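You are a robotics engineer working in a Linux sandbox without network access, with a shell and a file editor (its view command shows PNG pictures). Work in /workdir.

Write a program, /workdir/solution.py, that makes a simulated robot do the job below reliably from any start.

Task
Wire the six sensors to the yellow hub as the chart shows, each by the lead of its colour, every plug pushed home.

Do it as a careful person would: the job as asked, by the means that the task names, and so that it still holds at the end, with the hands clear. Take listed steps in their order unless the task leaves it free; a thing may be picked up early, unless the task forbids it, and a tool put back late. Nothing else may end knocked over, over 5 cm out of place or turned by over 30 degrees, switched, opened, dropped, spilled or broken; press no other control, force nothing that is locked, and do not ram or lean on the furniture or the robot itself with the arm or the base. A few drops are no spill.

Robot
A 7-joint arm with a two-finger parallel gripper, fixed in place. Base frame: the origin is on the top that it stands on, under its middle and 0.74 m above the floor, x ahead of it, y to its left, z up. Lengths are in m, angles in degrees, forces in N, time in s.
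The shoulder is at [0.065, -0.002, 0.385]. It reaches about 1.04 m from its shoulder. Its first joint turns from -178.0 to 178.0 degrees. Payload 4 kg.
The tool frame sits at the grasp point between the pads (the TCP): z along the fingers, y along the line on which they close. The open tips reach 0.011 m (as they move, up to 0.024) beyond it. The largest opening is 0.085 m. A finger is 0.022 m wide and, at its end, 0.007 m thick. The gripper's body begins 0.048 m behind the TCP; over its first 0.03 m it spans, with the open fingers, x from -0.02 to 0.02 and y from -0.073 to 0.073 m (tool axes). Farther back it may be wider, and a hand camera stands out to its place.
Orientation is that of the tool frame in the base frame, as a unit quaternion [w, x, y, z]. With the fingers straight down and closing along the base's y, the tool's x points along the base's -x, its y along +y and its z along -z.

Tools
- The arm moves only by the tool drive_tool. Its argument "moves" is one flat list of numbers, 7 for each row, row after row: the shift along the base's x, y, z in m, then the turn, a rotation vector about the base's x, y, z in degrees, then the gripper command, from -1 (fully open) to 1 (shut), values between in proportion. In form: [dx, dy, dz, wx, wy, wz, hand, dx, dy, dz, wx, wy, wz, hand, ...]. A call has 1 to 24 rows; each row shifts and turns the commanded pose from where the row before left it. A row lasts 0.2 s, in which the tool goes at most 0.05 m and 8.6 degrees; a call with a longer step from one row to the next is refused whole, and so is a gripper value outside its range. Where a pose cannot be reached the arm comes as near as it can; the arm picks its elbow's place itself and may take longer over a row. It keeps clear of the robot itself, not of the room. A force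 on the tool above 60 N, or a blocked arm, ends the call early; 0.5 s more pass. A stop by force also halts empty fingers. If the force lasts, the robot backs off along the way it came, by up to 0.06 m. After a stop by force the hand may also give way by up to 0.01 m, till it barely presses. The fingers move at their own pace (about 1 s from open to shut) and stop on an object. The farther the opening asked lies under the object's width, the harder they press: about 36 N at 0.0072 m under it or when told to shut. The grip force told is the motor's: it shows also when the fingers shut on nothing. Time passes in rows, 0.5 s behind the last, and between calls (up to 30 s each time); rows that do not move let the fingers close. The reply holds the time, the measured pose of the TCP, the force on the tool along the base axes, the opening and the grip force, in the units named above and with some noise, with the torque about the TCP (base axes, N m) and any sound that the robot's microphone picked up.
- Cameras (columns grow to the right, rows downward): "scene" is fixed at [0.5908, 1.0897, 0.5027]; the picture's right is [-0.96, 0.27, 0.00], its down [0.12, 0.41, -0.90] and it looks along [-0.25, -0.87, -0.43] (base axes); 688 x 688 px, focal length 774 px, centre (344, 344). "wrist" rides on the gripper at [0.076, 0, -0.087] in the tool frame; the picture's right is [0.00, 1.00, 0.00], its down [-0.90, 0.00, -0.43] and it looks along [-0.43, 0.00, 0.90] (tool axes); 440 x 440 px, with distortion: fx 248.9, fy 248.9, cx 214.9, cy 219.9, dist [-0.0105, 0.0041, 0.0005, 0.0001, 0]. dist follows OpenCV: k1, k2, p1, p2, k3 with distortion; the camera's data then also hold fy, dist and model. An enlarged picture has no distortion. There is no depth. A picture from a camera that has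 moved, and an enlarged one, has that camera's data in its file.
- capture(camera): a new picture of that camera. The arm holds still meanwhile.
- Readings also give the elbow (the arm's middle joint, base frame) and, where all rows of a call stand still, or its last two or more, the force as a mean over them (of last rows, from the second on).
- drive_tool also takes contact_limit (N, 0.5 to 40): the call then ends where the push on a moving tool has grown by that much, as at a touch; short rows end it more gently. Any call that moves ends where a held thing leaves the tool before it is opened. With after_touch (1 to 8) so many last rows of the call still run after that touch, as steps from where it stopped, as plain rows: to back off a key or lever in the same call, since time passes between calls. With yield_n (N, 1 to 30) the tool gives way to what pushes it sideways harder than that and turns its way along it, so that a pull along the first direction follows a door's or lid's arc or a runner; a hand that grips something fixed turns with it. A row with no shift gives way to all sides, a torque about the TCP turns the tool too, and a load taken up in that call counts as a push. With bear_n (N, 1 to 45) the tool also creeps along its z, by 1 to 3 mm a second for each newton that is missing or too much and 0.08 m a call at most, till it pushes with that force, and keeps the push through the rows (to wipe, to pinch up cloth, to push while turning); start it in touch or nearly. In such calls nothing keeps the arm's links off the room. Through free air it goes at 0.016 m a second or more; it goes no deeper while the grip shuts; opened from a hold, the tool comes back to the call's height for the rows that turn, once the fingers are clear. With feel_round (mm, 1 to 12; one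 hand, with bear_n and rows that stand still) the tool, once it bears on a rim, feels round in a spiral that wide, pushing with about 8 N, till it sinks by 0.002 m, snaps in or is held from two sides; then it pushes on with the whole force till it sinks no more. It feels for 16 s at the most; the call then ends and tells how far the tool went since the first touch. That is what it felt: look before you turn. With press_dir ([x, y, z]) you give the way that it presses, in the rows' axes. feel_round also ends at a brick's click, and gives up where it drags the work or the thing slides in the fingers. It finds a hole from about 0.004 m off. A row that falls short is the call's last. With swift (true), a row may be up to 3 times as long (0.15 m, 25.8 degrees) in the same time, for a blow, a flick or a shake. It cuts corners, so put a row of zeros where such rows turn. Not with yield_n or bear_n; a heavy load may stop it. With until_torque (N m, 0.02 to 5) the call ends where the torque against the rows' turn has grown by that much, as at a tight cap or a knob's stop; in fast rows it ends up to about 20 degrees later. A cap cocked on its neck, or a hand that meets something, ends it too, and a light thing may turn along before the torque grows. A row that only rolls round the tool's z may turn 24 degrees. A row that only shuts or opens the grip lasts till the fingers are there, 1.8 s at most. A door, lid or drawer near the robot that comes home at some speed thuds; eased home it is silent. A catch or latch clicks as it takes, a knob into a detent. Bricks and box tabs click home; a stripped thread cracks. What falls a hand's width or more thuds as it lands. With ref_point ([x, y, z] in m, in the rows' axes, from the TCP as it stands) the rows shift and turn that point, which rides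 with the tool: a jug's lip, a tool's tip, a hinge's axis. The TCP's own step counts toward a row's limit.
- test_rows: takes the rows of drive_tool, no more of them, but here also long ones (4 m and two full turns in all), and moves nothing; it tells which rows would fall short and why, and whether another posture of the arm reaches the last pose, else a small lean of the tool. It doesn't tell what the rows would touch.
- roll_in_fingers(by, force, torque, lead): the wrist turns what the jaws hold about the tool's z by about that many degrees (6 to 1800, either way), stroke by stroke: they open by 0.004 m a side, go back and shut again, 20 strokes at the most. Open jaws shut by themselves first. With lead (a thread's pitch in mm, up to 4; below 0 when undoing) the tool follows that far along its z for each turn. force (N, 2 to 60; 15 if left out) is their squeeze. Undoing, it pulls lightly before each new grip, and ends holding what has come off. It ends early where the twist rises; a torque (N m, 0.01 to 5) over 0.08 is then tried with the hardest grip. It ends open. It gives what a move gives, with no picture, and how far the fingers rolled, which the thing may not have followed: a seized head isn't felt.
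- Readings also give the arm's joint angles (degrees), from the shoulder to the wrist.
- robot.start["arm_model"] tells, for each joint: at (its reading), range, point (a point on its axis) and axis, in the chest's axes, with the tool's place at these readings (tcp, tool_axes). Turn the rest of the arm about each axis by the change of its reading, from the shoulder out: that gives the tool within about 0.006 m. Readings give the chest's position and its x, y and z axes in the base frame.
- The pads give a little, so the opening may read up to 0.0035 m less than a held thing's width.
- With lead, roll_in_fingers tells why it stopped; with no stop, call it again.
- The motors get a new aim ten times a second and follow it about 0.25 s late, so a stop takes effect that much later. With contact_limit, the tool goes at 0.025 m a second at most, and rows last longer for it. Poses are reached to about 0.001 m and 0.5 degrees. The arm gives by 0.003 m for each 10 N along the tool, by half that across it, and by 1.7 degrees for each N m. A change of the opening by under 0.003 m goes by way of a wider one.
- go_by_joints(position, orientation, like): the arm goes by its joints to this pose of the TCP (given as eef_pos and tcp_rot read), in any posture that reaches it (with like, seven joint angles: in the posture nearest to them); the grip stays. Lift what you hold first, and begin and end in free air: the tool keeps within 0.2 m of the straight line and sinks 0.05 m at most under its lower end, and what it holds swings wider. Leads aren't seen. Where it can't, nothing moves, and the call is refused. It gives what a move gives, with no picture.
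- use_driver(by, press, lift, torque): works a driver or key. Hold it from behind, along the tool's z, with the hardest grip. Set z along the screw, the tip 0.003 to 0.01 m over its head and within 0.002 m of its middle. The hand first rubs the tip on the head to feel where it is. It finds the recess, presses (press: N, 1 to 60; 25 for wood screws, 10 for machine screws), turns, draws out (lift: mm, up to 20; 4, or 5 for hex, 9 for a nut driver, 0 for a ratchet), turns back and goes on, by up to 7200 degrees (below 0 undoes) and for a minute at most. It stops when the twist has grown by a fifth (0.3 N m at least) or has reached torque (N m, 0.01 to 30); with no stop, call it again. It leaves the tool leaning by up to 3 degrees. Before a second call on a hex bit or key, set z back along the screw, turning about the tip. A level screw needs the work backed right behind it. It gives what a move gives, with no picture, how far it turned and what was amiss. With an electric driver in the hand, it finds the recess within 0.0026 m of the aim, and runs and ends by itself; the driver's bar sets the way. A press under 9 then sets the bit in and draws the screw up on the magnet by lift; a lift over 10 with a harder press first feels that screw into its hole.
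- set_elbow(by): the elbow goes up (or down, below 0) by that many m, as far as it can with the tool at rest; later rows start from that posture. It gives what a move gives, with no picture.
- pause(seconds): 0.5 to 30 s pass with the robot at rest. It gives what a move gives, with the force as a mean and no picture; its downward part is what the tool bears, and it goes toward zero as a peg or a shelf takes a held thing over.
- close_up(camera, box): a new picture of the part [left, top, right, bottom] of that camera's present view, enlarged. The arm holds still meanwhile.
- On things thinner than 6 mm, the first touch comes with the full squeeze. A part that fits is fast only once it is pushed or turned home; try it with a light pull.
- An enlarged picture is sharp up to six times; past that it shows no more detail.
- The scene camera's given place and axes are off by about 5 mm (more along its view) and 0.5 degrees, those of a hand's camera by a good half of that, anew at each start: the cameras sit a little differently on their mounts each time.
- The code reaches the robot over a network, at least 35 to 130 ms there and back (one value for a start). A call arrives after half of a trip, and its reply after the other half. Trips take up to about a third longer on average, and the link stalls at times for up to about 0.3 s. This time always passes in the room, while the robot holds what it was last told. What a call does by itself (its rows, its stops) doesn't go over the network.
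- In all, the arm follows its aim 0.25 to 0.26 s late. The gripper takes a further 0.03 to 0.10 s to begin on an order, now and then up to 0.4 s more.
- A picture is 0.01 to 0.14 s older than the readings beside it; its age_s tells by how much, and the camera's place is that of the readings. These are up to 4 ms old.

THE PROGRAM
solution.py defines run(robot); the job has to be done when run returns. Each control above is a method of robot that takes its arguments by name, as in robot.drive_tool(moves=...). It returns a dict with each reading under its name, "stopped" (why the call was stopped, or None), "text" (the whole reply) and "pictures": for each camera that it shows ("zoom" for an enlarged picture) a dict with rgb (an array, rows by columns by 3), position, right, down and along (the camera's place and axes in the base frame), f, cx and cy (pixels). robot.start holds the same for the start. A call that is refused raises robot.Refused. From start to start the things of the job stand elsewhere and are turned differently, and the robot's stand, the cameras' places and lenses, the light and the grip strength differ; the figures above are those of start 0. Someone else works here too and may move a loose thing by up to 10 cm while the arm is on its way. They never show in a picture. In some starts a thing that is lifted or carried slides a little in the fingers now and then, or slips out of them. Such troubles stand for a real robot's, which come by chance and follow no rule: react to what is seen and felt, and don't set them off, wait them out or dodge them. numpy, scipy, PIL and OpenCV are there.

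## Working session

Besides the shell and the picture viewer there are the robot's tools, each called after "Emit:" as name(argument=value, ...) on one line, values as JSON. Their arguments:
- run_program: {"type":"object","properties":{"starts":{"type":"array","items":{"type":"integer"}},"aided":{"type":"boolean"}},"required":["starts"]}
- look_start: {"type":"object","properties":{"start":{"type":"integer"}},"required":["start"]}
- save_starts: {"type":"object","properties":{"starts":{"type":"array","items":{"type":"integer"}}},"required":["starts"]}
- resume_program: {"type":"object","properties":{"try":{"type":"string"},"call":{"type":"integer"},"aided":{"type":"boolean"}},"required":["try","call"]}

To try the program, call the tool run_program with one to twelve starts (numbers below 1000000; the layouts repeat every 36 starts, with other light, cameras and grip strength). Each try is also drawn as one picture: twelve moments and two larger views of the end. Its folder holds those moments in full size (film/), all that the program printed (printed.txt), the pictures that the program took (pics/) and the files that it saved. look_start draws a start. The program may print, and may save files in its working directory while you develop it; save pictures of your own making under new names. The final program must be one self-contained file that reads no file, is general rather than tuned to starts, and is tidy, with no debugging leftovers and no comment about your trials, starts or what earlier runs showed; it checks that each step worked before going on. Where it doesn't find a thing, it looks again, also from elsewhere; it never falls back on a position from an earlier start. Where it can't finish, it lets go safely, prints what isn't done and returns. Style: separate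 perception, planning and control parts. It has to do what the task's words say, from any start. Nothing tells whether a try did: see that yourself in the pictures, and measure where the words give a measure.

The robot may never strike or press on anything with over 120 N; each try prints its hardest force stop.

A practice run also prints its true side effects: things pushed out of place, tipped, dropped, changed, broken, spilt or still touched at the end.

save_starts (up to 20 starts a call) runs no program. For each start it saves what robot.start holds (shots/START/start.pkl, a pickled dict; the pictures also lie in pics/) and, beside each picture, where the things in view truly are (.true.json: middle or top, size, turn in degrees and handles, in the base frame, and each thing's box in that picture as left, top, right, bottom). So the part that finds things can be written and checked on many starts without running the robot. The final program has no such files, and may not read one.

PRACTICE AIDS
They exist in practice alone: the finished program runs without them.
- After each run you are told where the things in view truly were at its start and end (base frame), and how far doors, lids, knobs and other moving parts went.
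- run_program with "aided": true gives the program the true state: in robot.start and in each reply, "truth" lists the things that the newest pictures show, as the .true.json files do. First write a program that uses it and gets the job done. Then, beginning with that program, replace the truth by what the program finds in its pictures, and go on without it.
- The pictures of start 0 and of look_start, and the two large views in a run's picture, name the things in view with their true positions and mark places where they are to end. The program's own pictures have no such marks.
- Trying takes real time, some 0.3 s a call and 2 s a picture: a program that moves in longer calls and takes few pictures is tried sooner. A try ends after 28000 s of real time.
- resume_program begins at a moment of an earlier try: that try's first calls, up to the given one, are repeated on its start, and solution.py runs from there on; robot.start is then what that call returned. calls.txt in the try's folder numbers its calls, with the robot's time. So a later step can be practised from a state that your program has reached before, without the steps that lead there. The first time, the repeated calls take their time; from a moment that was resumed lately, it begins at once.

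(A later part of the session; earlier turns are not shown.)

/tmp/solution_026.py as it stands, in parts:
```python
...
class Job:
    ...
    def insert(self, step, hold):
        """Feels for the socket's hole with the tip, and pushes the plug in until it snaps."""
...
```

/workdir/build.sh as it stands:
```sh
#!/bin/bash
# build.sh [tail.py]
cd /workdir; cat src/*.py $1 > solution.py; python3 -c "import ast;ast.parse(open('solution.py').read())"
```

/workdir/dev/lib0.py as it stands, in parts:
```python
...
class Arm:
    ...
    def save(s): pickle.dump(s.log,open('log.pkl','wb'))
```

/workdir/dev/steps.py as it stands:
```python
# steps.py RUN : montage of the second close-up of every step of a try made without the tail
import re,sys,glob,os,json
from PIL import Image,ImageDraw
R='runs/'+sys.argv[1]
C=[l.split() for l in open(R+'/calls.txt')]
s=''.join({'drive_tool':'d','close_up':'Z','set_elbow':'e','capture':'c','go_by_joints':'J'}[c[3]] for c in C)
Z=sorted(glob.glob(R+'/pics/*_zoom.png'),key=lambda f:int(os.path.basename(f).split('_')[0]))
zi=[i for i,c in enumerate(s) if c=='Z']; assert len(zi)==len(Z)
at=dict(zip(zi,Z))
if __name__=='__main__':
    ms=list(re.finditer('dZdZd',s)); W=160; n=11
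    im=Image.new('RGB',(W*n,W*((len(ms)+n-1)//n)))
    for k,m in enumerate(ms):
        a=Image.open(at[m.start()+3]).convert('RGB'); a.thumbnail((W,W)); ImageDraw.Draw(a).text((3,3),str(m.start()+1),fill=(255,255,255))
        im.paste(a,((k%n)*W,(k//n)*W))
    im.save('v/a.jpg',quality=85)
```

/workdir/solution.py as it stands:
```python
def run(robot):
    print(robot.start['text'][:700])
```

```bash
cd /workdir; python3 - <<'E'
import re
C=[l.split() for l in open('runs/026_start945432/calls.txt')]
T=[float(c[1]) for c in C]
for a in (690,796,932,959,995,1026,1200,1231,1262,1292,1323,1360,1396,1426,1608,1635):
    i=a+3; out=[]
    while C[i][3]=='drive_tool': out.append(f'{T[i]-T[i-1]:.1f}'); i+=1
    print(a,'from',a+4,' '.join(out))
E
```

```text
690 from 694 1.3 2.0 0.8 2.6 1.9 2.2 8.1 1.6
796 from 800 1.3 1.9 0.8 3.2 2.0 2.1 8.3 2.1
932 from 936 1.3 2.0 0.7 2.9 2.0 2.2 8.2 2.0
959 from 963 1.3 2.0 0.8 0.8 2.5 2.0 2.5 2.1 1.2 1.3 2.6 1.4 1.3 2.6 1.5 7.3 2.8
995 from 999 1.2 2.0 0.8 0.7 0.8 3.0 2.0 2.3 8.3 1.9
1026 from 1030 1.3 2.0 0.7 0.8 0.7 2.8 2.4 2.1 2.1 1.2 1.3 2.6 1.3 1.2 1.2 1.6 7.2 1.8
1200 from 1204 1.3 2.0 0.7 0.8 0.9 2.0 1.9 2.2 7.9 1.6
1231 from 1235 1.3 2.0 0.7 1.6 0.7 1.7 1.9 2.2 7.9 1.6
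1262 from 1266 1.3 1.9 0.8 0.7 1.6 1.9 2.6 2.1 8.6 2.0
1292 from 1296 1.3 2.0 1.5 0.7 0.8 1.8 2.0 2.2 7.8 2.0
1323 from 1327 1.3 2.0 0.7 2.4 2.1 2.2 2.3 1.2 1.4 2.8 1.2 1.2 1.2 1.6 7.2 1.7
1360 from 1364 1.3 2.0 0.7 2.3 2.9 2.2 2.4 1.3 1.2 2.6 1.2 1.2 1.2 2.0 6.9 1.6
1396 from 1400 1.3 2.0 0.7 0.8 1.6 2.6 2.1 8.2 1.6
1426 from 1430 1.3 1.9 0.8 2.8 2.9 2.2 2.5 1.1 1.1 2.2 1.0 1.4 2.6 1.5 6.9 3.1
1608 from 1612 1.3 1.9 0.8 2.1 1.9 2.2 8.1 1.7
1635 from 1639 1.3 2.0 0.7 0.8 3.1 2.0 2.1 8.5 1.9
```

Emit:
resume_program(try="026_start945432", call=1450)

```text
start 945432: the program ran to its end; ended at 2445 s after 0 calls; force stops 1, the hardest at 60 N; side effects: none; picture: runs/029_start945432/film.png
truly, at the start (base frame, m): yellow lead middle [0.361, 0.24, 0.003]; yellow plug middle [0.493, 0.395, 0.008], turned 139.0 degrees; yellow plug middle [0.23, 0.084, 0.008], turned 145.0 degrees; green lead middle [0.368, 0.428, 0.003]; green plug middle [0.507, 0.577, 0.008], turned 132.0 degrees; green plug middle [0.209, 0.302, 0.008], turned 112.0 degrees; purple lead middle [0.535, 0.299, 0.003]; purple plug middle [0.685, 0.437, 0.008], turned 122.0 degrees; purple plug middle [0.382, 0.162, 0.008], turned 124.0 degrees; orange lead middle [0.309, 0.326, 0.003]; orange plug middle [0.463, 0.46, 0.008], turned 128.0 degrees; orange plug middle [0.152, 0.194, 0.008], turned 127.0 degrees; blue lead middle [0.353, 0.103, 0.003]; blue plug middle [0.502, 0.242, 0.008], turned 123.0 degrees; blue plug middle [0.205, -0.039, 0.008], turned 127.0 degrees; red lead middle [0.304, 0.173, 0.004]
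truly, at the end (base frame, m): yellow lead middle [0.466, 0.284, 0.028]; yellow plug middle [0.623, 0.355, 0.044], turned -72.0 degrees; yellow plug middle [0.445, 0.175, 0.044], turned 53.0 degrees; green lead middle [0.466, 0.344, 0.037]; green plug middle [0.59, 0.315, 0.046], turned 138.0 degrees; green plug middle [0.502, 0.227, 0.045], turned 39.0 degrees; purple lead middle [0.403, 0.26, 0.02]; purple plug middle [0.55, 0.276, 0.045], turned -144.0 degrees; purple plug middle [0.394, 0.121, 0.046], turned 1.0 degrees; orange lead middle [0.347, 0.245, 0.028]; orange plug middle [0.447, 0.213, 0.01], turned 129.0 degrees; orange plug middle [0.335, 0.091, 0.01], turned -40.0 degrees; blue lead middle [0.327, 0.136, 0.025]; blue plug middle [0.367, 0.095, 0.044], turned -80.0 degrees; blue plug middle [0.279, 0.006, 0.045], turned 44.0 degrees; red lead middle [0.292, 0.121, 0.013]
t: 2444.5
eef_pos: [0.501, 0.2544, 0.3506]
tcp_rot: [-0.169, 0.382, 0.908, 0.04]
force: [0.1, 0.0, 0.0]
torque: [0.0, -0.01, -0.02]
width: 0.085
gripper_force: 0.0
joint angles: [37.8, 40.0, 35.7, 67.8, -35.4, 94.1, 130.8]
elbow: [0.2829, 0.1647, 0.7053]
joints allow a turn about the tool's z of: [320.0, -50.0]
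chest position: [-0.0, 0.0001, 0.3846]
chest axes: [[1.0, 0.0, 0.0], [0.0, 1.0, 0.0], [0.0, 0.0, 1.0]]
stops so far: 1, the hardest at 60 N
```

Emit:
resume_program(try="026_start945432", call=1200)

```text
start 945432: the program ran to its end; ended at 2063 s after 0 calls; force stops 0; side effects: none; picture: runs/030_start945432/film.png
truly, at the start (base frame, m): yellow lead middle [0.361, 0.24, 0.003]; yellow plug middle [0.493, 0.395, 0.008], turned 139.0 degrees; yellow plug middle [0.23, 0.084, 0.008], turned 145.0 degrees; green lead middle [0.368, 0.428, 0.003]; green plug middle [0.507, 0.577, 0.008], turned 132.0 degrees; green plug middle [0.209, 0.302, 0.008], turned 112.0 degrees; purple lead middle [0.535, 0.299, 0.003]; purple plug middle [0.685, 0.437, 0.008], turned 122.0 degrees; purple plug middle [0.382, 0.162, 0.008], turned 124.0 degrees; orange lead middle [0.309, 0.326, 0.003]; orange plug middle [0.463, 0.46, 0.008], turned 128.0 degrees; orange plug middle [0.152, 0.194, 0.008], turned 127.0 degrees; blue lead middle [0.353, 0.103, 0.003]; blue plug middle [0.502, 0.242, 0.008], turned 123.0 degrees; blue plug middle [0.205, -0.039, 0.008], turned 127.0 degrees; red lead middle [0.304, 0.173, 0.004]
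truly, at the end (base frame, m): yellow lead middle [0.472, 0.286, 0.029]; yellow plug middle [0.627, 0.354, 0.045], turned -123.0 degrees; yellow plug middle [0.448, 0.173, 0.045], turned 45.0 degrees; green lead middle [0.47, 0.345, 0.028]; green plug middle [0.59, 0.315, 0.046], turned 138.0 degrees; green plug middle [0.502, 0.227, 0.045], turned 34.0 degrees; purple lead middle [0.41, 0.267, 0.021]; purple plug middle [0.551, 0.276, 0.045], turned -66.0 degrees; purple plug middle [0.394, 0.12, 0.045], turned 83.0 degrees; orange lead middle [0.349, 0.202, 0.038]; orange plug middle [0.475, 0.2, 0.046], turned 127.0 degrees; orange plug middle [0.318, 0.044, 0.045], turned 37.0 degrees; blue lead middle [0.333, 0.132, 0.03]; blue plug middle [0.367, 0.093, 0.046], turned -173.0 degrees; blue plug middle [0.279, 0.006, 0.045], turned 44.0 degrees; red lead middle [0.284, 0.118, 0.012]
t: 2063.3
eef_pos: [0.3475, 0.1558, 0.1549]
tcp_rot: [-0.001, 0.383, 0.924, 0.002]
force: [0.2, 0.0, -0.1]
torque: [0.0, 0.0, -0.02]
width: 0.0228
gripper_force: 0.2
joint angles: [38.3, 29.0, 13.5, 128.3, -16.5, 24.2, 123.5]
elbow: [0.2277, 0.1233, 0.7521]
joints allow a turn about the tool's z of: [360.0, -140.0]
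chest position: [-0.0, 0.0001, 0.3846]
chest axes: [[1.0, 0.0, 0.0], [0.0, 1.0, 0.0], [0.0, 0.0, 1.0]]
```

Emit:
resume_program(try="026_start945432", call=1434)

```text
start 945432: the program ran to its end; ended at 2416 s after 0 calls; force stops 1, the hardest at 60 N; side effects: sw purple lead is still touched; sw orange lead is still touched; picture: runs/031_start945432/film.png
truly, at the start (base frame, m): yellow lead middle [0.361, 0.24, 0.003]; yellow plug middle [0.493, 0.395, 0.008], turned 139.0 degrees; yellow plug middle [0.23, 0.084, 0.008], turned 145.0 degrees; green lead middle [0.368, 0.428, 0.003]; green plug middle [0.507, 0.577, 0.008], turned 132.0 degrees; green plug middle [0.209, 0.302, 0.008], turned 112.0 degrees; purple lead middle [0.535, 0.299, 0.003]; purple plug middle [0.685, 0.437, 0.008], turned 122.0 degrees; purple plug middle [0.382, 0.162, 0.008], turned 124.0 degrees; orange lead middle [0.309, 0.326, 0.003]; orange plug middle [0.463, 0.46, 0.008], turned 128.0 degrees; orange plug middle [0.152, 0.194, 0.008], turned 127.0 degrees; blue lead middle [0.353, 0.103, 0.003]; blue plug middle [0.502, 0.242, 0.008], turned 123.0 degrees; blue plug middle [0.205, -0.039, 0.008], turned 127.0 degrees; red lead middle [0.304, 0.173, 0.004]
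truly, at the end (base frame, m): yellow lead middle [0.465, 0.284, 0.029]; yellow plug middle [0.623, 0.355, 0.044], turned -66.0 degrees; yellow plug middle [0.445, 0.174, 0.044], turned 55.0 degrees; green lead middle [0.466, 0.344, 0.038]; green plug middle [0.59, 0.315, 0.046], turned 138.0 degrees; green plug middle [0.502, 0.227, 0.045], turned 36.0 degrees; purple lead middle [0.399, 0.258, 0.022]; purple plug middle [0.551, 0.276, 0.044], turned -64.0 degrees; purple plug middle [0.394, 0.121, 0.044], turned 117.0 degrees; orange lead middle [0.336, 0.203, 0.042]; orange plug middle [0.472, 0.201, 0.046], turned 156.0 degrees; blue lead middle [0.325, 0.138, 0.026]; blue plug middle [0.28, 0.006, 0.045], turned 44.0 degrees; red lead middle [0.292, 0.121, 0.013]; red plug middle [0.415, 0.279, 0.01], turned -122.0 degrees; red plug middle [0.24, -0.035, 0.045], turned 45.0 degrees
t: 2415.7
eef_pos: [0.3421, 0.2582, 0.0248]
tcp_rot: [0.0, 0.383, 0.924, -0.002]
force: [2.1, -2.9, 0.9]
torque: [-0.05, -0.03, 0.02]
width: 0.0
gripper_force: 31.9
joint angles: [46.7, 51.9, 6.1, 118.7, -26.0, 10.8, 117.7]
elbow: [0.2937, 0.2383, 0.6441]
joints allow a turn about the tool's z of: [340.0, -150.0]
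chest position: [-0.0, 0.0001, 0.3846]
chest axes: [[1.0, 0.0, 0.0], [0.0, 1.0, 0.0], [0.0, 0.0, 1.0]]
stops so far: 1, the hardest at 60 N
```

Emit:
resume_program(try="026_start945432", call=1368)

```text
start 945432: the program ran to its end; ended at 2317 s after 0 calls; force stops 1, the hardest at 60 N; side effects: sw orange lead is still touched; picture: runs/032_start945432/film.png
truly, at the start (base frame, m): yellow lead middle [0.361, 0.24, 0.003]; yellow plug middle [0.493, 0.395, 0.008], turned 139.0 degrees; yellow plug middle [0.23, 0.084, 0.008], turned 145.0 degrees; green lead middle [0.368, 0.428, 0.003]; green plug middle [0.507, 0.577, 0.008], turned 132.0 degrees; green plug middle [0.209, 0.302, 0.008], turned 112.0 degrees; purple lead middle [0.535, 0.299, 0.003]; purple plug middle [0.685, 0.437, 0.008], turned 122.0 degrees; purple plug middle [0.382, 0.162, 0.008], turned 124.0 degrees; orange lead middle [0.309, 0.326, 0.003]; orange plug middle [0.463, 0.46, 0.008], turned 128.0 degrees; orange plug middle [0.152, 0.194, 0.008], turned 127.0 degrees; blue lead middle [0.353, 0.103, 0.003]; blue plug middle [0.502, 0.242, 0.008], turned 123.0 degrees; blue plug middle [0.205, -0.039, 0.008], turned 127.0 degrees; red lead middle [0.304, 0.173, 0.004]
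truly, at the end (base frame, m): yellow lead middle [0.466, 0.285, 0.029]; yellow plug middle [0.624, 0.355, 0.045], turned -80.0 degrees; yellow plug middle [0.445, 0.174, 0.044], turned 55.0 degrees; green lead middle [0.466, 0.344, 0.038]; green plug middle [0.59, 0.315, 0.046], turned 138.0 degrees; green plug middle [0.502, 0.227, 0.045], turned 36.0 degrees; purple lead middle [0.409, 0.266, 0.019]; purple plug middle [0.551, 0.276, 0.044], turned -65.0 degrees; purple plug middle [0.394, 0.12, 0.044], turned 125.0 degrees; orange lead middle [0.344, 0.204, 0.041]; orange plug middle [0.474, 0.201, 0.046], turned 87.0 degrees; blue lead middle [0.326, 0.138, 0.027]; blue plug middle [0.28, 0.006, 0.045], turned 43.0 degrees; red lead middle [0.293, 0.121, 0.014]; red plug middle [0.42, 0.275, 0.01], turned -125.0 degrees; red plug middle [0.24, -0.035, 0.045], turned 45.0 degrees
t: 2317.0
eef_pos: [0.3281, 0.2444, 0.027]
tcp_rot: [-0.001, 0.383, 0.924, 0.002]
force: [0.3, -2.0, 0.0]
torque: [0.01, 0.0, 0.01]
width: 0.0
gripper_force: 30.0
joint angles: [44.1, 51.1, 2.9, 122.7, -22.2, 6.6, 114.7]
elbow: [0.3017, 0.2243, 0.6491]
joints allow a turn about the tool's z of: [340.0, -150.0]
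chest position: [-0.0, 0.0001, 0.3846]
chest axes: [[1.0, 0.0, 0.0], [0.0, 1.0, 0.0], [0.0, 0.0, 1.0]]
stops so far: 1, the hardest at 60 N
```

Emit:
resume_program(try="026_start945432", call=1272)

```text
start 945432: the program ran to its end; ended at 2170 s after 0 calls; force stops 0; side effects: sw orange lead is still touched; picture: runs/033_start945432/film.png
truly, at the start (base frame, m): yellow lead middle [0.361, 0.24, 0.003]; yellow plug middle [0.493, 0.395, 0.008], turned 139.0 degrees; yellow plug middle [0.23, 0.084, 0.008], turned 145.0 degrees; green lead middle [0.368, 0.428, 0.003]; green plug middle [0.507, 0.577, 0.008], turned 132.0 degrees; green plug middle [0.209, 0.302, 0.008], turned 112.0 degrees; purple lead middle [0.535, 0.299, 0.003]; purple plug middle [0.685, 0.437, 0.008], turned 122.0 degrees; purple plug middle [0.382, 0.162, 0.008], turned 124.0 degrees; orange lead middle [0.309, 0.326, 0.003]; orange plug middle [0.463, 0.46, 0.008], turned 128.0 degrees; orange plug middle [0.152, 0.194, 0.008], turned 127.0 degrees; blue lead middle [0.353, 0.103, 0.003]; blue plug middle [0.502, 0.242, 0.008], turned 123.0 degrees; blue plug middle [0.205, -0.039, 0.008], turned 127.0 degrees; red lead middle [0.304, 0.173, 0.004]
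truly, at the end (base frame, m): yellow lead middle [0.472, 0.285, 0.027]; yellow plug middle [0.627, 0.354, 0.045], turned -111.0 degrees; green lead middle [0.47, 0.345, 0.028]; green plug middle [0.59, 0.315, 0.046], turned 138.0 degrees; green plug middle [0.502, 0.227, 0.045], turned 37.0 degrees; purple lead middle [0.41, 0.266, 0.018]; purple plug middle [0.551, 0.276, 0.044], turned -65.0 degrees; orange lead middle [0.351, 0.2, 0.026]; orange plug middle [0.474, 0.201, 0.044], turned -21.0 degrees; orange plug middle [0.318, 0.044, 0.045], turned 38.0 degrees; blue lead middle [0.33, 0.135, 0.026]; blue plug middle [0.279, 0.006, 0.045], turned 44.0 degrees; red lead middle [0.287, 0.118, 0.012]; red plug middle [0.417, 0.267, 0.009], turned -118.0 degrees; red plug middle [0.24, -0.035, 0.045], turned 45.0 degrees; wiring chart middle [0.577, -0.038, 0.133], turned -126.0 degrees
t: 2169.7
eef_pos: [0.3875, 0.2826, 0.0374]
tcp_rot: [-0.001, 0.383, 0.924, -0.001]
force: [0.1, 0.0, -0.1]
torque: [0.01, -0.01, -0.02]
width: 0.0
gripper_force: 31.9
joint angles: [46.1, 52.0, 8.0, 109.2, -18.6, 20.2, 111.4]
elbow: [0.2967, 0.2363, 0.6431]
joints allow a turn about the tool's z of: [330.0, -140.0]
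chest position: [-0.0, 0.0001, 0.3846]
chest axes: [[1.0, 0.0, 0.0], [0.0, 1.0, 0.0], [0.0, 0.0, 1.0]]
```

Emit:
resume_program(try="026_start945432", call=1331)

```text
start 945432: the program ran to its end; ended at 2260 s after 0 calls; force stops 1, the hardest at 60 N; side effects: sw yellow lead is still touched; sw red lead is still touched; picture: runs/034_start945432/film.png
truly, at the start (base frame, m): yellow lead middle [0.361, 0.24, 0.003]; yellow plug middle [0.493, 0.395, 0.008], turned 139.0 degrees; yellow plug middle [0.23, 0.084, 0.008], turned 145.0 degrees; green lead middle [0.368, 0.428, 0.003]; green plug middle [0.507, 0.577, 0.008], turned 132.0 degrees; green plug middle [0.209, 0.302, 0.008], turned 112.0 degrees; purple lead middle [0.535, 0.299, 0.003]; purple plug middle [0.685, 0.437, 0.008], turned 122.0 degrees; purple plug middle [0.382, 0.162, 0.008], turned 124.0 degrees; orange lead middle [0.309, 0.326, 0.003]; orange plug middle [0.463, 0.46, 0.008], turned 128.0 degrees; orange plug middle [0.152, 0.194, 0.008], turned 127.0 degrees; blue lead middle [0.353, 0.103, 0.003]; blue plug middle [0.502, 0.242, 0.008], turned 123.0 degrees; blue plug middle [0.205, -0.039, 0.008], turned 127.0 degrees; red lead middle [0.304, 0.173, 0.004]
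truly, at the end (base frame, m): yellow lead middle [0.464, 0.288, 0.028]; yellow plug middle [0.626, 0.353, 0.045], turned -88.0 degrees; yellow plug middle [0.447, 0.173, 0.044], turned 58.0 degrees; green lead middle [0.47, 0.345, 0.027]; green plug middle [0.59, 0.315, 0.046], turned 138.0 degrees; green plug middle [0.502, 0.227, 0.045], turned 40.0 degrees; purple lead middle [0.409, 0.265, 0.018]; purple plug middle [0.551, 0.276, 0.044], turned -65.0 degrees; purple plug middle [0.394, 0.12, 0.044], turned 126.0 degrees; orange lead middle [0.348, 0.201, 0.036]; orange plug middle [0.474, 0.201, 0.044], turned -21.0 degrees; orange plug middle [0.318, 0.044, 0.045], turned 39.0 degrees; blue lead middle [0.332, 0.137, 0.03]; blue plug middle [0.28, 0.006, 0.045], turned 44.0 degrees; red lead middle [0.282, 0.127, 0.013]; red plug middle [0.406, 0.281, 0.025], turned 130.0 degrees
t: 2259.5
eef_pos: [0.3881, 0.2341, 0.0255]
tcp_rot: [0.0, 0.386, 0.923, 0.0]
force: [2.6, -0.6, 0.6]
torque: [-0.01, -0.03, -0.03]
width: 0.0
gripper_force: 31.9
joint angles: [42.1, 52.6, 9.6, 115.0, -31.0, 14.8, 128.5]
elbow: [0.3147, 0.2203, 0.6401]
joints allow a turn about the tool's z of: [340.0, -140.0]
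chest position: [-0.0, 0.0001, 0.3846]
chest axes: [[1.0, 0.0, 0.0], [0.0, 1.0, 0.0], [0.0, 0.0, 1.0]]
stops so far: 1, the hardest at 60 N
stopped in row 7: the force on the tool changed by as much as was asked; the commanded pose now lies on the row's line, as far along as the tool got
```

Emit:
resume_program(try="026_start945432", call=1330)

```text
start 945432: the program ran to its end; ended at 2257 s after 0 calls; force stops 1, the hardest at 60 N; side effects: none; picture: runs/035_start945432/film.png
truly, at the start (base frame, m): yellow lead middle [0.361, 0.24, 0.003]; yellow plug middle [0.493, 0.395, 0.008], turned 139.0 degrees; yellow plug middle [0.23, 0.084, 0.008], turned 145.0 degrees; green lead middle [0.368, 0.428, 0.003]; green plug middle [0.507, 0.577, 0.008], turned 132.0 degrees; green plug middle [0.209, 0.302, 0.008], turned 112.0 degrees; purple lead middle [0.535, 0.299, 0.003]; purple plug middle [0.685, 0.437, 0.008], turned 122.0 degrees; purple plug middle [0.382, 0.162, 0.008], turned 124.0 degrees; orange lead middle [0.309, 0.326, 0.003]; orange plug middle [0.463, 0.46, 0.008], turned 128.0 degrees; orange plug middle [0.152, 0.194, 0.008], turned 127.0 degrees; blue lead middle [0.353, 0.103, 0.003]; blue plug middle [0.502, 0.242, 0.008], turned 123.0 degrees; blue plug middle [0.205, -0.039, 0.008], turned 127.0 degrees; red lead middle [0.304, 0.173, 0.004]
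truly, at the end (base frame, m): yellow lead middle [0.472, 0.285, 0.027]; yellow plug middle [0.627, 0.354, 0.045], turned -109.0 degrees; yellow plug middle [0.447, 0.173, 0.044], turned 55.0 degrees; green lead middle [0.47, 0.345, 0.028]; green plug middle [0.59, 0.315, 0.046], turned 138.0 degrees; green plug middle [0.502, 0.227, 0.045], turned 39.0 degrees; purple lead middle [0.41, 0.266, 0.018]; purple plug middle [0.551, 0.276, 0.044], turned -65.0 degrees; orange lead middle [0.349, 0.201, 0.034]; orange plug middle [0.474, 0.201, 0.044], turned -21.0 degrees; orange plug middle [0.318, 0.044, 0.045], turned 39.0 degrees; blue lead middle [0.33, 0.135, 0.026]; blue plug middle [0.367, 0.094, 0.044], turned -45.0 degrees; blue plug middle [0.279, 0.006, 0.045], turned 44.0 degrees; red lead middle [0.288, 0.118, 0.012]; red plug middle [0.415, 0.27, 0.009], turned -115.0 degrees
t: 2257.4
eef_pos: [0.4064, 0.2137, 0.0247]
tcp_rot: [-0.003, 0.385, 0.923, 0.0]
force: [0.1, 0.0, -0.1]
torque: [0.0, -0.01, -0.02]
width: 0.0
gripper_force: 31.9
joint angles: [38.2, 52.9, 9.7, 114.0, -30.5, 15.9, 132.0]
elbow: [0.3307, 0.2043, 0.6381]
joints allow a turn about the tool's z of: [340.0, -140.0]
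chest position: [-0.0, 0.0001, 0.3846]
chest axes: [[1.0, 0.0, 0.0], [0.0, 1.0, 0.0], [0.0, 0.0, 1.0]]
stops so far: 1, the hardest at 60 N
```

Emit:
resume_program(try="026_start945432", call=1302)

```text
start 945432: the program ran to its end; ended at 2216 s after 0 calls; force stops 1, the hardest at 60 N; side effects: sw red f is still touched; sw orange lead is still touched; picture: runs/036_start945432/film.png
truly, at the start (base frame, m): yellow lead middle [0.361, 0.24, 0.003]; yellow plug middle [0.493, 0.395, 0.008], turned 139.0 degrees; yellow plug middle [0.23, 0.084, 0.008], turned 145.0 degrees; green lead middle [0.368, 0.428, 0.003]; green plug middle [0.507, 0.577, 0.008], turned 132.0 degrees; green plug middle [0.209, 0.302, 0.008], turned 112.0 degrees; purple lead middle [0.535, 0.299, 0.003]; purple plug middle [0.685, 0.437, 0.008], turned 122.0 degrees; purple plug middle [0.382, 0.162, 0.008], turned 124.0 degrees; orange lead middle [0.309, 0.326, 0.003]; orange plug middle [0.463, 0.46, 0.008], turned 128.0 degrees; orange plug middle [0.152, 0.194, 0.008], turned 127.0 degrees; blue lead middle [0.353, 0.103, 0.003]; blue plug middle [0.502, 0.242, 0.008], turned 123.0 degrees; blue plug middle [0.205, -0.039, 0.008], turned 127.0 degrees; red lead middle [0.304, 0.173, 0.004]
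truly, at the end (base frame, m): yellow lead middle [0.471, 0.286, 0.026]; yellow plug middle [0.627, 0.354, 0.045], turned -110.0 degrees; yellow plug middle [0.447, 0.173, 0.044], turned 56.0 degrees; green lead middle [0.47, 0.345, 0.027]; green plug middle [0.59, 0.315, 0.046], turned 138.0 degrees; green plug middle [0.502, 0.227, 0.045], turned 39.0 degrees; purple lead middle [0.41, 0.266, 0.018]; purple plug middle [0.551, 0.276, 0.044], turned -65.0 degrees; orange lead middle [0.351, 0.2, 0.027]; orange plug middle [0.474, 0.201, 0.044], turned -23.0 degrees; orange plug middle [0.318, 0.044, 0.045], turned 39.0 degrees; blue lead middle [0.331, 0.135, 0.026]; blue plug middle [0.367, 0.094, 0.044], turned -45.0 degrees; blue plug middle [0.279, 0.006, 0.045], turned 44.0 degrees; red lead middle [0.287, 0.119, 0.012]; red plug middle [0.41, 0.273, 0.008], turned -22.0 degrees
t: 2215.5
eef_pos: [0.4036, 0.266, 0.0392]
tcp_rot: [0.0, 0.384, 0.923, -0.002]
force: [-0.6, -0.3, 1.7]
torque: [0.0, 0.0, -0.01]
width: 0.0
gripper_force: 31.9
joint angles: [47.0, 52.3, 13.7, 109.1, -29.3, 22.1, 123.7]
elbow: [0.2947, 0.2403, 0.6411]
joints allow a turn about the tool's z of: [330.0, -140.0]
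chest position: [-0.0, 0.0001, 0.3846]
chest axes: [[1.0, 0.0, 0.0], [0.0, 1.0, 0.0], [0.0, 0.0, 1.0]]
stops so far: 1, the hardest at 60 N
stopped in row 8: the force on the tool passed its limit at 60 N (the readings are from after the stop); the commanded pose is now the measured one
```

```bash
cd /workdir; ./build.sh; diff solution.py /tmp/solution_026.py && echo "solution.py = 026 build"; grep -n "def rake_steps" -A21 solution.py; grep -n "    def rake" -A14 solution.py; python3 - <<'E'
import sys; sys.argv=['x','026_start945432']; sys.path.insert(0,'dev')
import steps as T
from PIL import Image
a=Image.open(T.at[1294]).convert('RGB').resize((440,440)); b=Image.open('runs/036_start945432/film.png').convert('RGB').crop((0,600,1280,1000))
im=Image.new('RGB',(1720,440)); im.paste(a,(0,0)); im.paste(b,(440,0)); im.save('v/a.jpg',quality=88)
E
grep -h "bear_n" runs/02[0]_*/log.txt runs/01[456]_*/log.txt | cut -c1-170 | head -40
```

```text
solution.py = 026 build
1372:def rake_steps(bench, lead, end):
1373-    """Ways to sweep this end away from the rail with the shut fingers, where there is no room to grip it."""
1374-    plug, rail = lead.ends[end], bench.rail
1375-    for distance, spot, way, radius in handles(lead, end):
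1376-        v = rail.to_rail(spot)[1]
1377-        if distance > 0.13 or not 0.012 < v < 0.21 or spot[2] > 0.015 or abs(way @ rail.outward) > 0.7:
1378-            continue
1379-        tip = spot + rail.outward * (max(0.0235, v - radius - 0.014) - v) + radius * UP
1380-        for roll in (0, 10, -10, 20, -20):
1381-            pose = Pose(tip, rail.yaw + 90, 0.0, roll).drawn_back(FINGER_REACH)
1382-            goals = [pose.moved(rail.outward * max(target - v, target - 0.05)) for target in (0.09, 0.105, 0.12)]
1383-            if bench.fits(pose, 0.0) and bench.fits(goals[-1], 0.0):
1384-                shifts = np.array([goal.position - pose.position for goal in goals])
1385-                costs = (bench.awkwardness(lead.colour, plug.middle + 0.85 * shifts, np.tile(plug.way, (3, 1)))
1386-                         + 300 * bench.in_the_way(lead.colour, tip, shifts)
1387-                         + [12 * bench.pushes_to_edge(lead, spot, shift) for shift in shifts])
1388-                cost = 4 + 0.5 * costs.min() + 10 * abs(distance - 0.04) + 40 * max(0, 0.025 - v) + 0.02 * abs(roll)
1389-                cost += (v > 0.07) * (3 + 3 * (not bench.fingers_free(pose, 0.0, lead.colour)))
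1390-                yield Step("rake", plug, Grip(spot, way, radius, pose, 0.0, 0.0), goals[int(costs.argmin())], cost)
1391-                break
1392-
1393-
1787:    def rake(self, step):
1788-        """Sets the shut fingers down on the lead, or behind it, and draws it over the bench."""
1789-        arm, grip = self.arm, step.grip
1790-        offset = spot_offset(step.plug.colour, grip, self.look_closely(replace(grip, opening=RELEASE_OPENING)))
1791-        pose = grip.pose.moved(offset) if self.bench.fits(grip.pose.moved(offset), 0.0) else grip.pose
1792-        arm.set_opening(0.0)
1793-        arm.reach(pose.drawn_back(0.015), contact_limit=GENTLE)
1794-        arm.settle(pose.drawn_back(0.015), tries=3)
1795-        floor = pose.at_height(FINGER_REACH * -pose.axes[2, 2] + 0.0005)
1796-        touched = not arm.go(floor, step=0.003, contact_limit=4)
1797-        options = dict(bear_n=6) if touched else dict(contact_limit=GENTLE)
1798-        arm.go(arm.aim.moved(step.goal.position - grip.pose.position), step=0.006, **options)
1799-        arm.aim = arm.pose
1800-
1801-    def withdraw(self):
  #334 t525 drive n22 {'bear_n': 6} (-70.9,164.5,27.9) y-177.5 p0.3 r-0.2 F[ 3.2 -0.4  6.1] w0.0 j[46, 56, 0, 97, 0, 25, 136]  
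  #252 t381 drive n12 {'bear_n': 6} (-33.6,224.9,27.9) y175.3 p0.0 r0.1 F[ 0.9 -2.8  6.4] w0.0 j[41, 67, -20, 70, 26, 46, 107]  
  #207 t322 drive n18 {'bear_n': 6} (43.7,130.8,27.5) y90.1 p0.3 r-0.2 F[-0.3 -4.1  6.4] w0.0 j[29, 65, -7, 71, 10, 44, 50]  
  #126 t209 drive n14 {'bear_n': 6} (-1.3,103.2,27.9) y89.9 p0.2 r0.2 F[-0.3 -3.2  6.2] w0.0 j[31, 58, 6, 90, -10, 32, 70]  
  #509 t829 drive n7 {'bear_n': 6} (-159.7,245.0,27.9) y-5.5 p0.3 r-0.1 F[-3.1 -1.1  7.4] w0.2 j[55, 56, 5, 97, -10, 27, -48]  
  #252 t405 drive n17 {'bear_n': 6} (-106.9,212.6,27.6) y167.9 p0.5 r-0.0 F[ 1.1 -1.   5.4] w0.0 j[50, 54, 1, 102, -2, 22, 120]  
  #254 t409 drive n17 {'bear_n': 6} (112.5,108.5,29.2) y174.7 p17.1 r-0.6 F[5.4 1.8 9.9] w0.0 j[37, 66, 2, 71, 16, 30, 124]  
  #641 t1032 drive n10 {'bear_n': 6} (209.3,188.4,23.8) y89.9 p-0.0 r-20.2 F[-1.  -1.8  4.2] w0.1 j[39, 82, 8, 30, 5, 51, 47]  
  #126 t199 drive n17 {'bear_n': 6} (-247.6,120.2,27.9) y89.9 p0.2 r10.0 F[-0.7 -2.8  6.4] w0.0 j[33, 51, -6, 126, -6, 10, 58]  
  #227 t368 drive n14 {'bear_n': 6} (21.1,101.7,26.8) y89.9 p0.0 r0.0 F[ 0.4 -4.1  6.2] w0.0 j[22, 58, 1, 91, -2, 30, 70]  
  #256 t412 drive n7 {'bear_n': 6} (-4.8,93.4,27.9) y144.9 p-0.1 r-0.7 F[2.4 3.  5.6] w0.2 j[18, 56, -4, 97, 7, 25, 117]  
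  #327 t509 drive n7 {'bear_n': 6} (82.9,190.9,27.9) y9.1 p0.1 r0.1 F[-2.1 -3.1  8.4] w0.1 j[34, 66, 15, 68, -19, 47, -5]  
  #85 t138 drive n7 {'bear_n': 6} (40.8,74.9,32.8) y89.7 p-0.2 r0.3 F[ 1.  -0.2 -0.1] w0.0 j[39, 64, 13, 73, -17, 44, 69]  
  #49 t80 drive n13 {'bear_n': 6} (62.6,100.1,28.0) y89.7 p0.3 r-0.1 F[ 0.1 -3.4  5.3] w0.0 j[33, 53, -3, 106, 9, 19, 90]  
  #347 t565 drive n12 {'bear_n': 6} (251.5,180.6,28.0) y8.7 p-0.6 r-0.4 F[ 3.6 -0.6  5.4] w0.1 j[45, 67, -1, 63, 1, 48, 6]  
  #762 t1233 drive n17 {'bear_n': 6} (-89.0,223.4,27.9) y43.6 p0.3 r-0.0 F[-0.1 -3.7  5.5] w0.1 j[56, 50, 0, 134, 0, -5, 33]  
  #954 t1528 drive n7 {'bear_n': 6} (73.1,75.9,40.0) y90.0 p0.1 r-0.6 F[ 3.3 -0.3  5.8] w0.0 j[29, 53, -5, 104, 12, 22, 90]  
  #88 t135 drive n7 {'bear_n': 6} (8.2,91.8,27.7) y89.6 p0.1 r-0.2 F[-0.5 -4.4  7.4] w0.2 j[32, 62, -5, 77, 8, 39, 48]  
  #294 t470 drive n14 {'bear_n': 6} (-301.4,104.3,27.5) y89.9 p0.2 r-0.1 F[-1.   0.7  0.4] w0.0 j[67, 51, 3, 119, -12, 10, 36]  
  #206 t341 drive n18 {'bear_n': 6} (44.2,130.5,27.7) y90.3 p0.6 r-0.1 F[-0.2 -3.6  6.3] w0.1 j[29, 65, -6, 70, 9, 44, 51]  
  #273 t454 drive n22 {'bear_n': 6} (-134.5,232.6,27.9) y165.6 p0.4 r0.2 F[ 2.6 -2.4  5.6] w0.0 j[55, 54, 2, 102, -3, 22, 115]  
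  #91 t150 drive n13 {'bear_n': 6} (-115.7,101.0,26.7) y90.0 p0.2 r0.0 F[-0.2 -4.6  8.8] w0.0 j[45, 52, 1, 112, -4, 15, 49]  
  #242 t402 drive n12 {'bear_n': 6} (-36.9,223.3,28.0) y177.2 p0.2 r-0.1 F[ 2.5 -3.2  7.9] w0.0 j[45, 65, -11, 72, 15, 43, 115]  
  #386 t626 drive n7 {'bear_n': 6} (75.5,193.6,27.7) y9.8 p-0.1 r-0.0 F[-1.6 -3.6  8.4] w0.0 j[38, 66, 21, 69, -26, 48, 0]  
  #48 t80 drive n11 {'bear_n': 6} (-6.0,86.2,27.8) y90.0 p0.1 r-0.2 F[ 0.9 -2.8  5.9] w0.1 j[21, 57, -7, 93, 13, 29, 52]  
  #48 t76 drive n13 {'bear_n': 6} (62.0,98.4,27.8) y90.3 p0.1 r-0.0 F[ 0.3 -3.5  6.7] w0.0 j[40, 53, 5, 106, -13, 20, 111]  
  #509 t853 drive n11 {'bear_n': 6} (-180.6,83.3,27.2) y90.0 p0.1 r20.0 F[-0.3 -3.4  5.4] w0.0 j[40, 54, 15, 131, -26, 16, 131]  
  #580 t966 drive n12 {'bear_n': 6} (1.1,115.3,27.8) y-11.2 p-0.6 r0.1 F[3.5 0.5 6.2] w0.0 j[40, 51, 4, 119, -23, 9, 19]  
  #158 t250 drive n10 {'bear_n': 6} (8.9,78.7,28.0) y89.8 p0.2 r0.1 F[-0.8 -3.6  7.7] w0.0 j[30, 58, 8, 91, -13, 31, 75]  
  #122 t197 drive n16 {'bear_n': 6} (-4.2,113.1,27.8) y90.0 p0.3 r-0.2 F[ 0.7 -2.5  6. ] w0.0 j[29, 58, 0, 90, 0, 31, 60]  
  #337 t542 drive n12 {'bear_n': 6} (34.7,213.2,29.6) y5.2 p-0.3 r-0.1 F[-1.8 -3.4  6.3] w0.0 j[39, 65, 7, 69, -8, 45, -24]  
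  #437 t686 drive n17 {'bear_n': 6} (-83.4,238.8,27.9) y169.3 p0.1 r-0.1 F[ 1.3 -1.7  5.8] w0.1 j[-15, 56, -9, 97, 17, 26, 118]  
  #619 t960 drive n17 {'bear_n': 6} (137.1,245.4,27.9) y37.2 p0.3 r-0.1 F[-3.  -3.2  6.8] w0.0 j[44, 75, 28, 48, -30, 61, 15]  
  #507 t795 drive n12 {'bear_n': 6} (-51.0,187.0,23.8) y-24.0 p-0.0 r-0.2 F[-1.6 -3.5  8.7] w0.0 j[69, 66, 36, 82, -47, 47, -40]  
  #578 t906 drive n22 {'bear_n': 6} (45.2,160.5,27.7) y-20.1 p0.6 r-0.3 F[-4.2 -3.   5.9] w0.2 j[57, 69, 34, 69, -42, 54, -35]  
  #357 t560 drive n7 {'bear_n': 6} (98.2,181.3,25.0) y171.3 p8.2 r-0.7 F[0.1 1.7 5.9] w0.1 j[35, 74, -11, 49, 21, 52, 120]  
  #347 t586 drive n7 {'bear_n': 6} (99.1,78.7,27.9) y89.6 p0.4 r-0.2 F[ 0.3 -4.1  7.4] w0.0 j[33, 64, 1, 71, -1, 44, 58]  
  #365 t589 drive n24 {'bear_n': 6} (-108.6,242.6,27.9) y172.5 p0.5 r-0.0 F[ 2.2 -1.7  5.3] w0.2 j[47, 61, -5, 82, 9, 37, 114]  
  #366 t590 drive n3 {'bear_n': 6} (-120.2,253.5,27.8) y172.5 p0.5 r-0.0 F[ 2.9 -2.5  6.7] w0.2 j[49, 61, -5, 81, 9, 37, 113]  
  #51 t76 drive n15 {'bear_n': 6} (55.8,106.2,27.7) y89.7 p0.1 r-0.4 F[ 0.3 -2.2  7.4] w0.0 j[29, 57, 10, 94, -18, 29, 82]  
```

View /workdir/v/a.jpg

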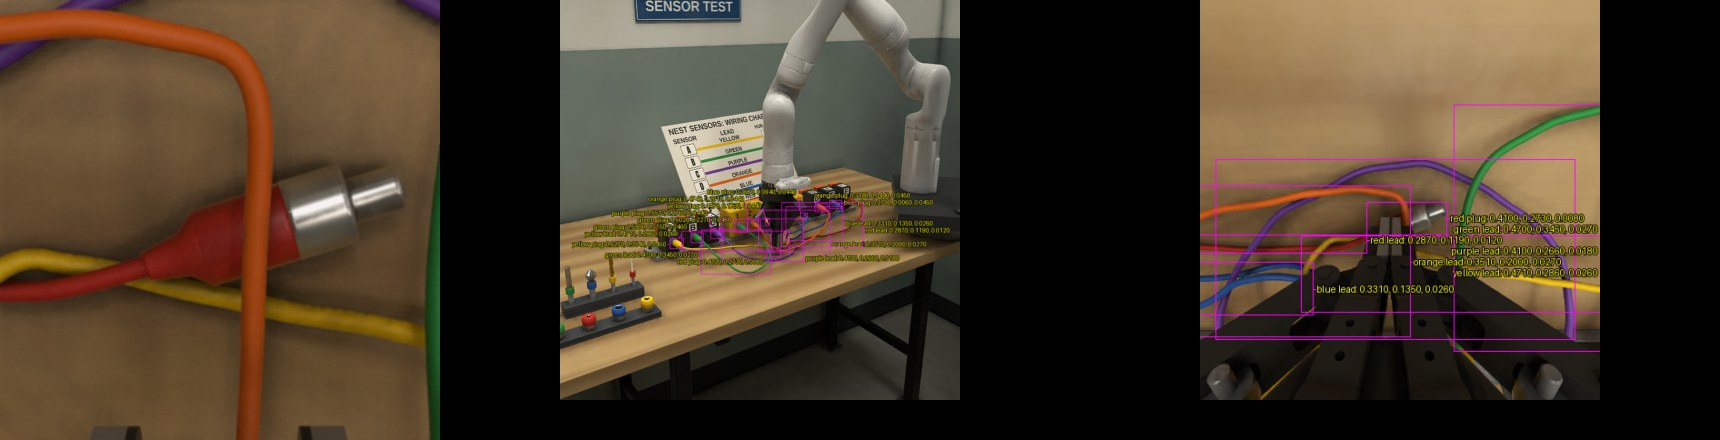

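```bash
cd /workdir; cat > solution.py <<'E'
def run(robot):
    def show(r): print(r['t'],r['eef_pos'],r['force'],r['stopped'], r.get('stops so far'))
    show(robot.start)
    for k in range(2):
        try:
            show(robot.drive_tool(moves=[-0.004,0.004,0,0,0,0,1]*10,bear_n=6,contact_limit=15))
        except robot.Refused as e:
            print('refused',e)
E
```

```text
(no output)
```

Emit:
resume_program(try="026_start945432", call=1301)

```text
start 945432: the program ran to its end; ended at 2219 s after 2 calls; force stops 0; side effects: sw orange lead is still touched; picture: runs/037_start945432/film.png
truly, at the start (base frame, m): yellow lead middle [0.361, 0.24, 0.003]; yellow plug middle [0.493, 0.395, 0.008], turned 139.0 degrees; yellow plug middle [0.23, 0.084, 0.008], turned 145.0 degrees; green lead middle [0.368, 0.428, 0.003]; green plug middle [0.507, 0.577, 0.008], turned 132.0 degrees; green plug middle [0.209, 0.302, 0.008], turned 112.0 degrees; purple lead middle [0.535, 0.299, 0.003]; purple plug middle [0.685, 0.437, 0.008], turned 122.0 degrees; purple plug middle [0.382, 0.162, 0.008], turned 124.0 degrees; orange lead middle [0.309, 0.326, 0.003]; orange plug middle [0.463, 0.46, 0.008], turned 128.0 degrees; orange plug middle [0.152, 0.194, 0.008], turned 127.0 degrees; blue lead middle [0.353, 0.103, 0.003]; blue plug middle [0.502, 0.242, 0.008], turned 123.0 degrees; blue plug middle [0.205, -0.039, 0.008], turned 127.0 degrees; red lead middle [0.304, 0.173, 0.004]
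truly, at the end (base frame, m): yellow lead middle [0.47, 0.288, 0.027]; yellow plug middle [0.627, 0.354, 0.045], turned -109.0 degrees; yellow plug middle [0.447, 0.173, 0.044], turned 56.0 degrees; green lead middle [0.47, 0.345, 0.027]; green plug middle [0.59, 0.315, 0.046], turned 138.0 degrees; green plug middle [0.502, 0.227, 0.045], turned 40.0 degrees; purple lead middle [0.41, 0.266, 0.018]; purple plug middle [0.551, 0.276, 0.044], turned -65.0 degrees; orange lead middle [0.337, 0.228, 0.019]; orange plug middle [0.438, 0.259, 0.02], turned 79.0 degrees; orange plug middle [0.32, 0.047, 0.044], turned 52.0 degrees; blue lead middle [0.33, 0.135, 0.027]; blue plug middle [0.279, 0.006, 0.045], turned 44.0 degrees; red lead middle [0.292, 0.118, 0.013]; red plug middle [0.401, 0.279, 0.009], turned -18.0 degrees; red plug middle [0.24, -0.035, 0.045], turned 45.0 degrees
2213.5 [0.4282, 0.2415, 0.0415] [-0.7, 0.7, 0.7] stopped in row 6: the force on the tool changed by as much as was asked; the commanded pose now lies on the row's line, as far along as the tool got None
2216.3 [0.3926, 0.2776, 0.0393] [6.1, -7.8, 5.6] None None
2219.2 [0.3485, 0.3139, 0.0249] [0.3, -13.7, 7.5] None None
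```

```bash
cd /workdir; ./build.sh
```

```text
(no output)
```

```bash
cd /workdir; cat > solution.py <<'E'
def run(robot):
    def show(r): print(r['t'],r['eef_pos'],r['force'],r['stopped'], r.get('stops so far'))
    show(robot.start)
    show(robot.drive_tool(moves=[-0.0042,0.0042,0,0,0,0,1]*20,bear_n=6,contact_limit=12))
E
```

```text
(no output)
```

Emit:
resume_program(try="026_start945432", call=1301)

```text
start 945432: the program ran to its end; ended at 2216 s after 1 calls; force stops 1, the hardest at 60 N; side effects: sw red f is still touched; sw orange lead is still touched; picture: runs/038_start945432/film.png
truly, at the start (base frame, m): yellow lead middle [0.361, 0.24, 0.003]; yellow plug middle [0.493, 0.395, 0.008], turned 139.0 degrees; yellow plug middle [0.23, 0.084, 0.008], turned 145.0 degrees; green lead middle [0.368, 0.428, 0.003]; green plug middle [0.507, 0.577, 0.008], turned 132.0 degrees; green plug middle [0.209, 0.302, 0.008], turned 112.0 degrees; purple lead middle [0.535, 0.299, 0.003]; purple plug middle [0.685, 0.437, 0.008], turned 122.0 degrees; purple plug middle [0.382, 0.162, 0.008], turned 124.0 degrees; orange lead middle [0.309, 0.326, 0.003]; orange plug middle [0.463, 0.46, 0.008], turned 128.0 degrees; orange plug middle [0.152, 0.194, 0.008], turned 127.0 degrees; blue lead middle [0.353, 0.103, 0.003]; blue plug middle [0.502, 0.242, 0.008], turned 123.0 degrees; blue plug middle [0.205, -0.039, 0.008], turned 127.0 degrees; red lead middle [0.304, 0.173, 0.004]
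truly, at the end (base frame, m): yellow lead middle [0.471, 0.286, 0.026]; yellow plug middle [0.627, 0.354, 0.045], turned -110.0 degrees; yellow plug middle [0.447, 0.173, 0.044], turned 56.0 degrees; green lead middle [0.47, 0.345, 0.027]; green plug middle [0.59, 0.315, 0.046], turned 138.0 degrees; green plug middle [0.502, 0.227, 0.045], turned 39.0 degrees; purple lead middle [0.41, 0.266, 0.018]; purple plug middle [0.551, 0.276, 0.044], turned -65.0 degrees; orange lead middle [0.351, 0.2, 0.028]; orange plug middle [0.474, 0.201, 0.043], turned -24.0 degrees; orange plug middle [0.318, 0.044, 0.045], turned 39.0 degrees; blue lead middle [0.331, 0.135, 0.026]; blue plug middle [0.367, 0.094, 0.044], turned -45.0 degrees; blue plug middle [0.279, 0.006, 0.045], turned 44.0 degrees; red lead middle [0.29, 0.119, 0.012]; red plug middle [0.407, 0.276, 0.008], turned -17.0 degrees
2213.5 [0.4282, 0.2415, 0.0415] [-0.7, 0.7, 0.7] stopped in row 6: the force on the tool changed by as much as was asked; the commanded pose now lies on the row's line, as far along as the tool got None
2215.5 [0.4064, 0.263, 0.0394] [1.5, 0.2, 0.9] stopped in row 7: the force on the tool passed its limit at 60 N (the readings are from after the stop); the commanded pose is now the measured one 1, the hardest at 60 N
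```

```bash
cd /workdir; ./build.sh
```

```text
(no output)
```

```bash
cd /workdir; ./build.sh; for r in runs/026_start*; do cmp -s $r/solution.py solution.py && echo -n "same " || echo -n "DIFF "; done; echo; python3 dev/tidy.py; grep -n "open(\|pickle\|truth\|DEV\|import " solution.py | cut -c1-100; python3 - <<'E'
from PIL import Image,ImageDraw
import glob,os
runs=sorted(glob.glob('runs/026_start*'))
W=200
im=Image.new('RGB',(W*8,W*6))
for i,R in enumerate(runs):
    fs=sorted(glob.glob(R+'/pics/*_zoom.png'),key=lambda f:int(os.path.basename(f).split('_')[0]))[-24:]
    for k,j in enumerate((2,5,6,9)):
        a=Image.open(fs[j]).convert('RGB'); a.thumbnail((W,W))
        ImageDraw.Draw(a).text((3,3),R.split('start')[1]+' '+'FF44'[k],fill=(255,255,0))
        im.paste(a,(((i%2)*4+k)*W,(i//2)*W))
im.save('v/a.jpg',quality=88)
E
```

```text
same same same same same same same same same same same same 
unused top: ['run']
7:from dataclasses import dataclass, replace
8:from functools import lru_cache
9:from itertools import islice, product
11:import cv2
12:import numpy as np
13:from scipy import ndimage, optimize, sparse, stats
14:from scipy.spatial import cKDTree
15:from scipy.spatial.transform import Rotation
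```

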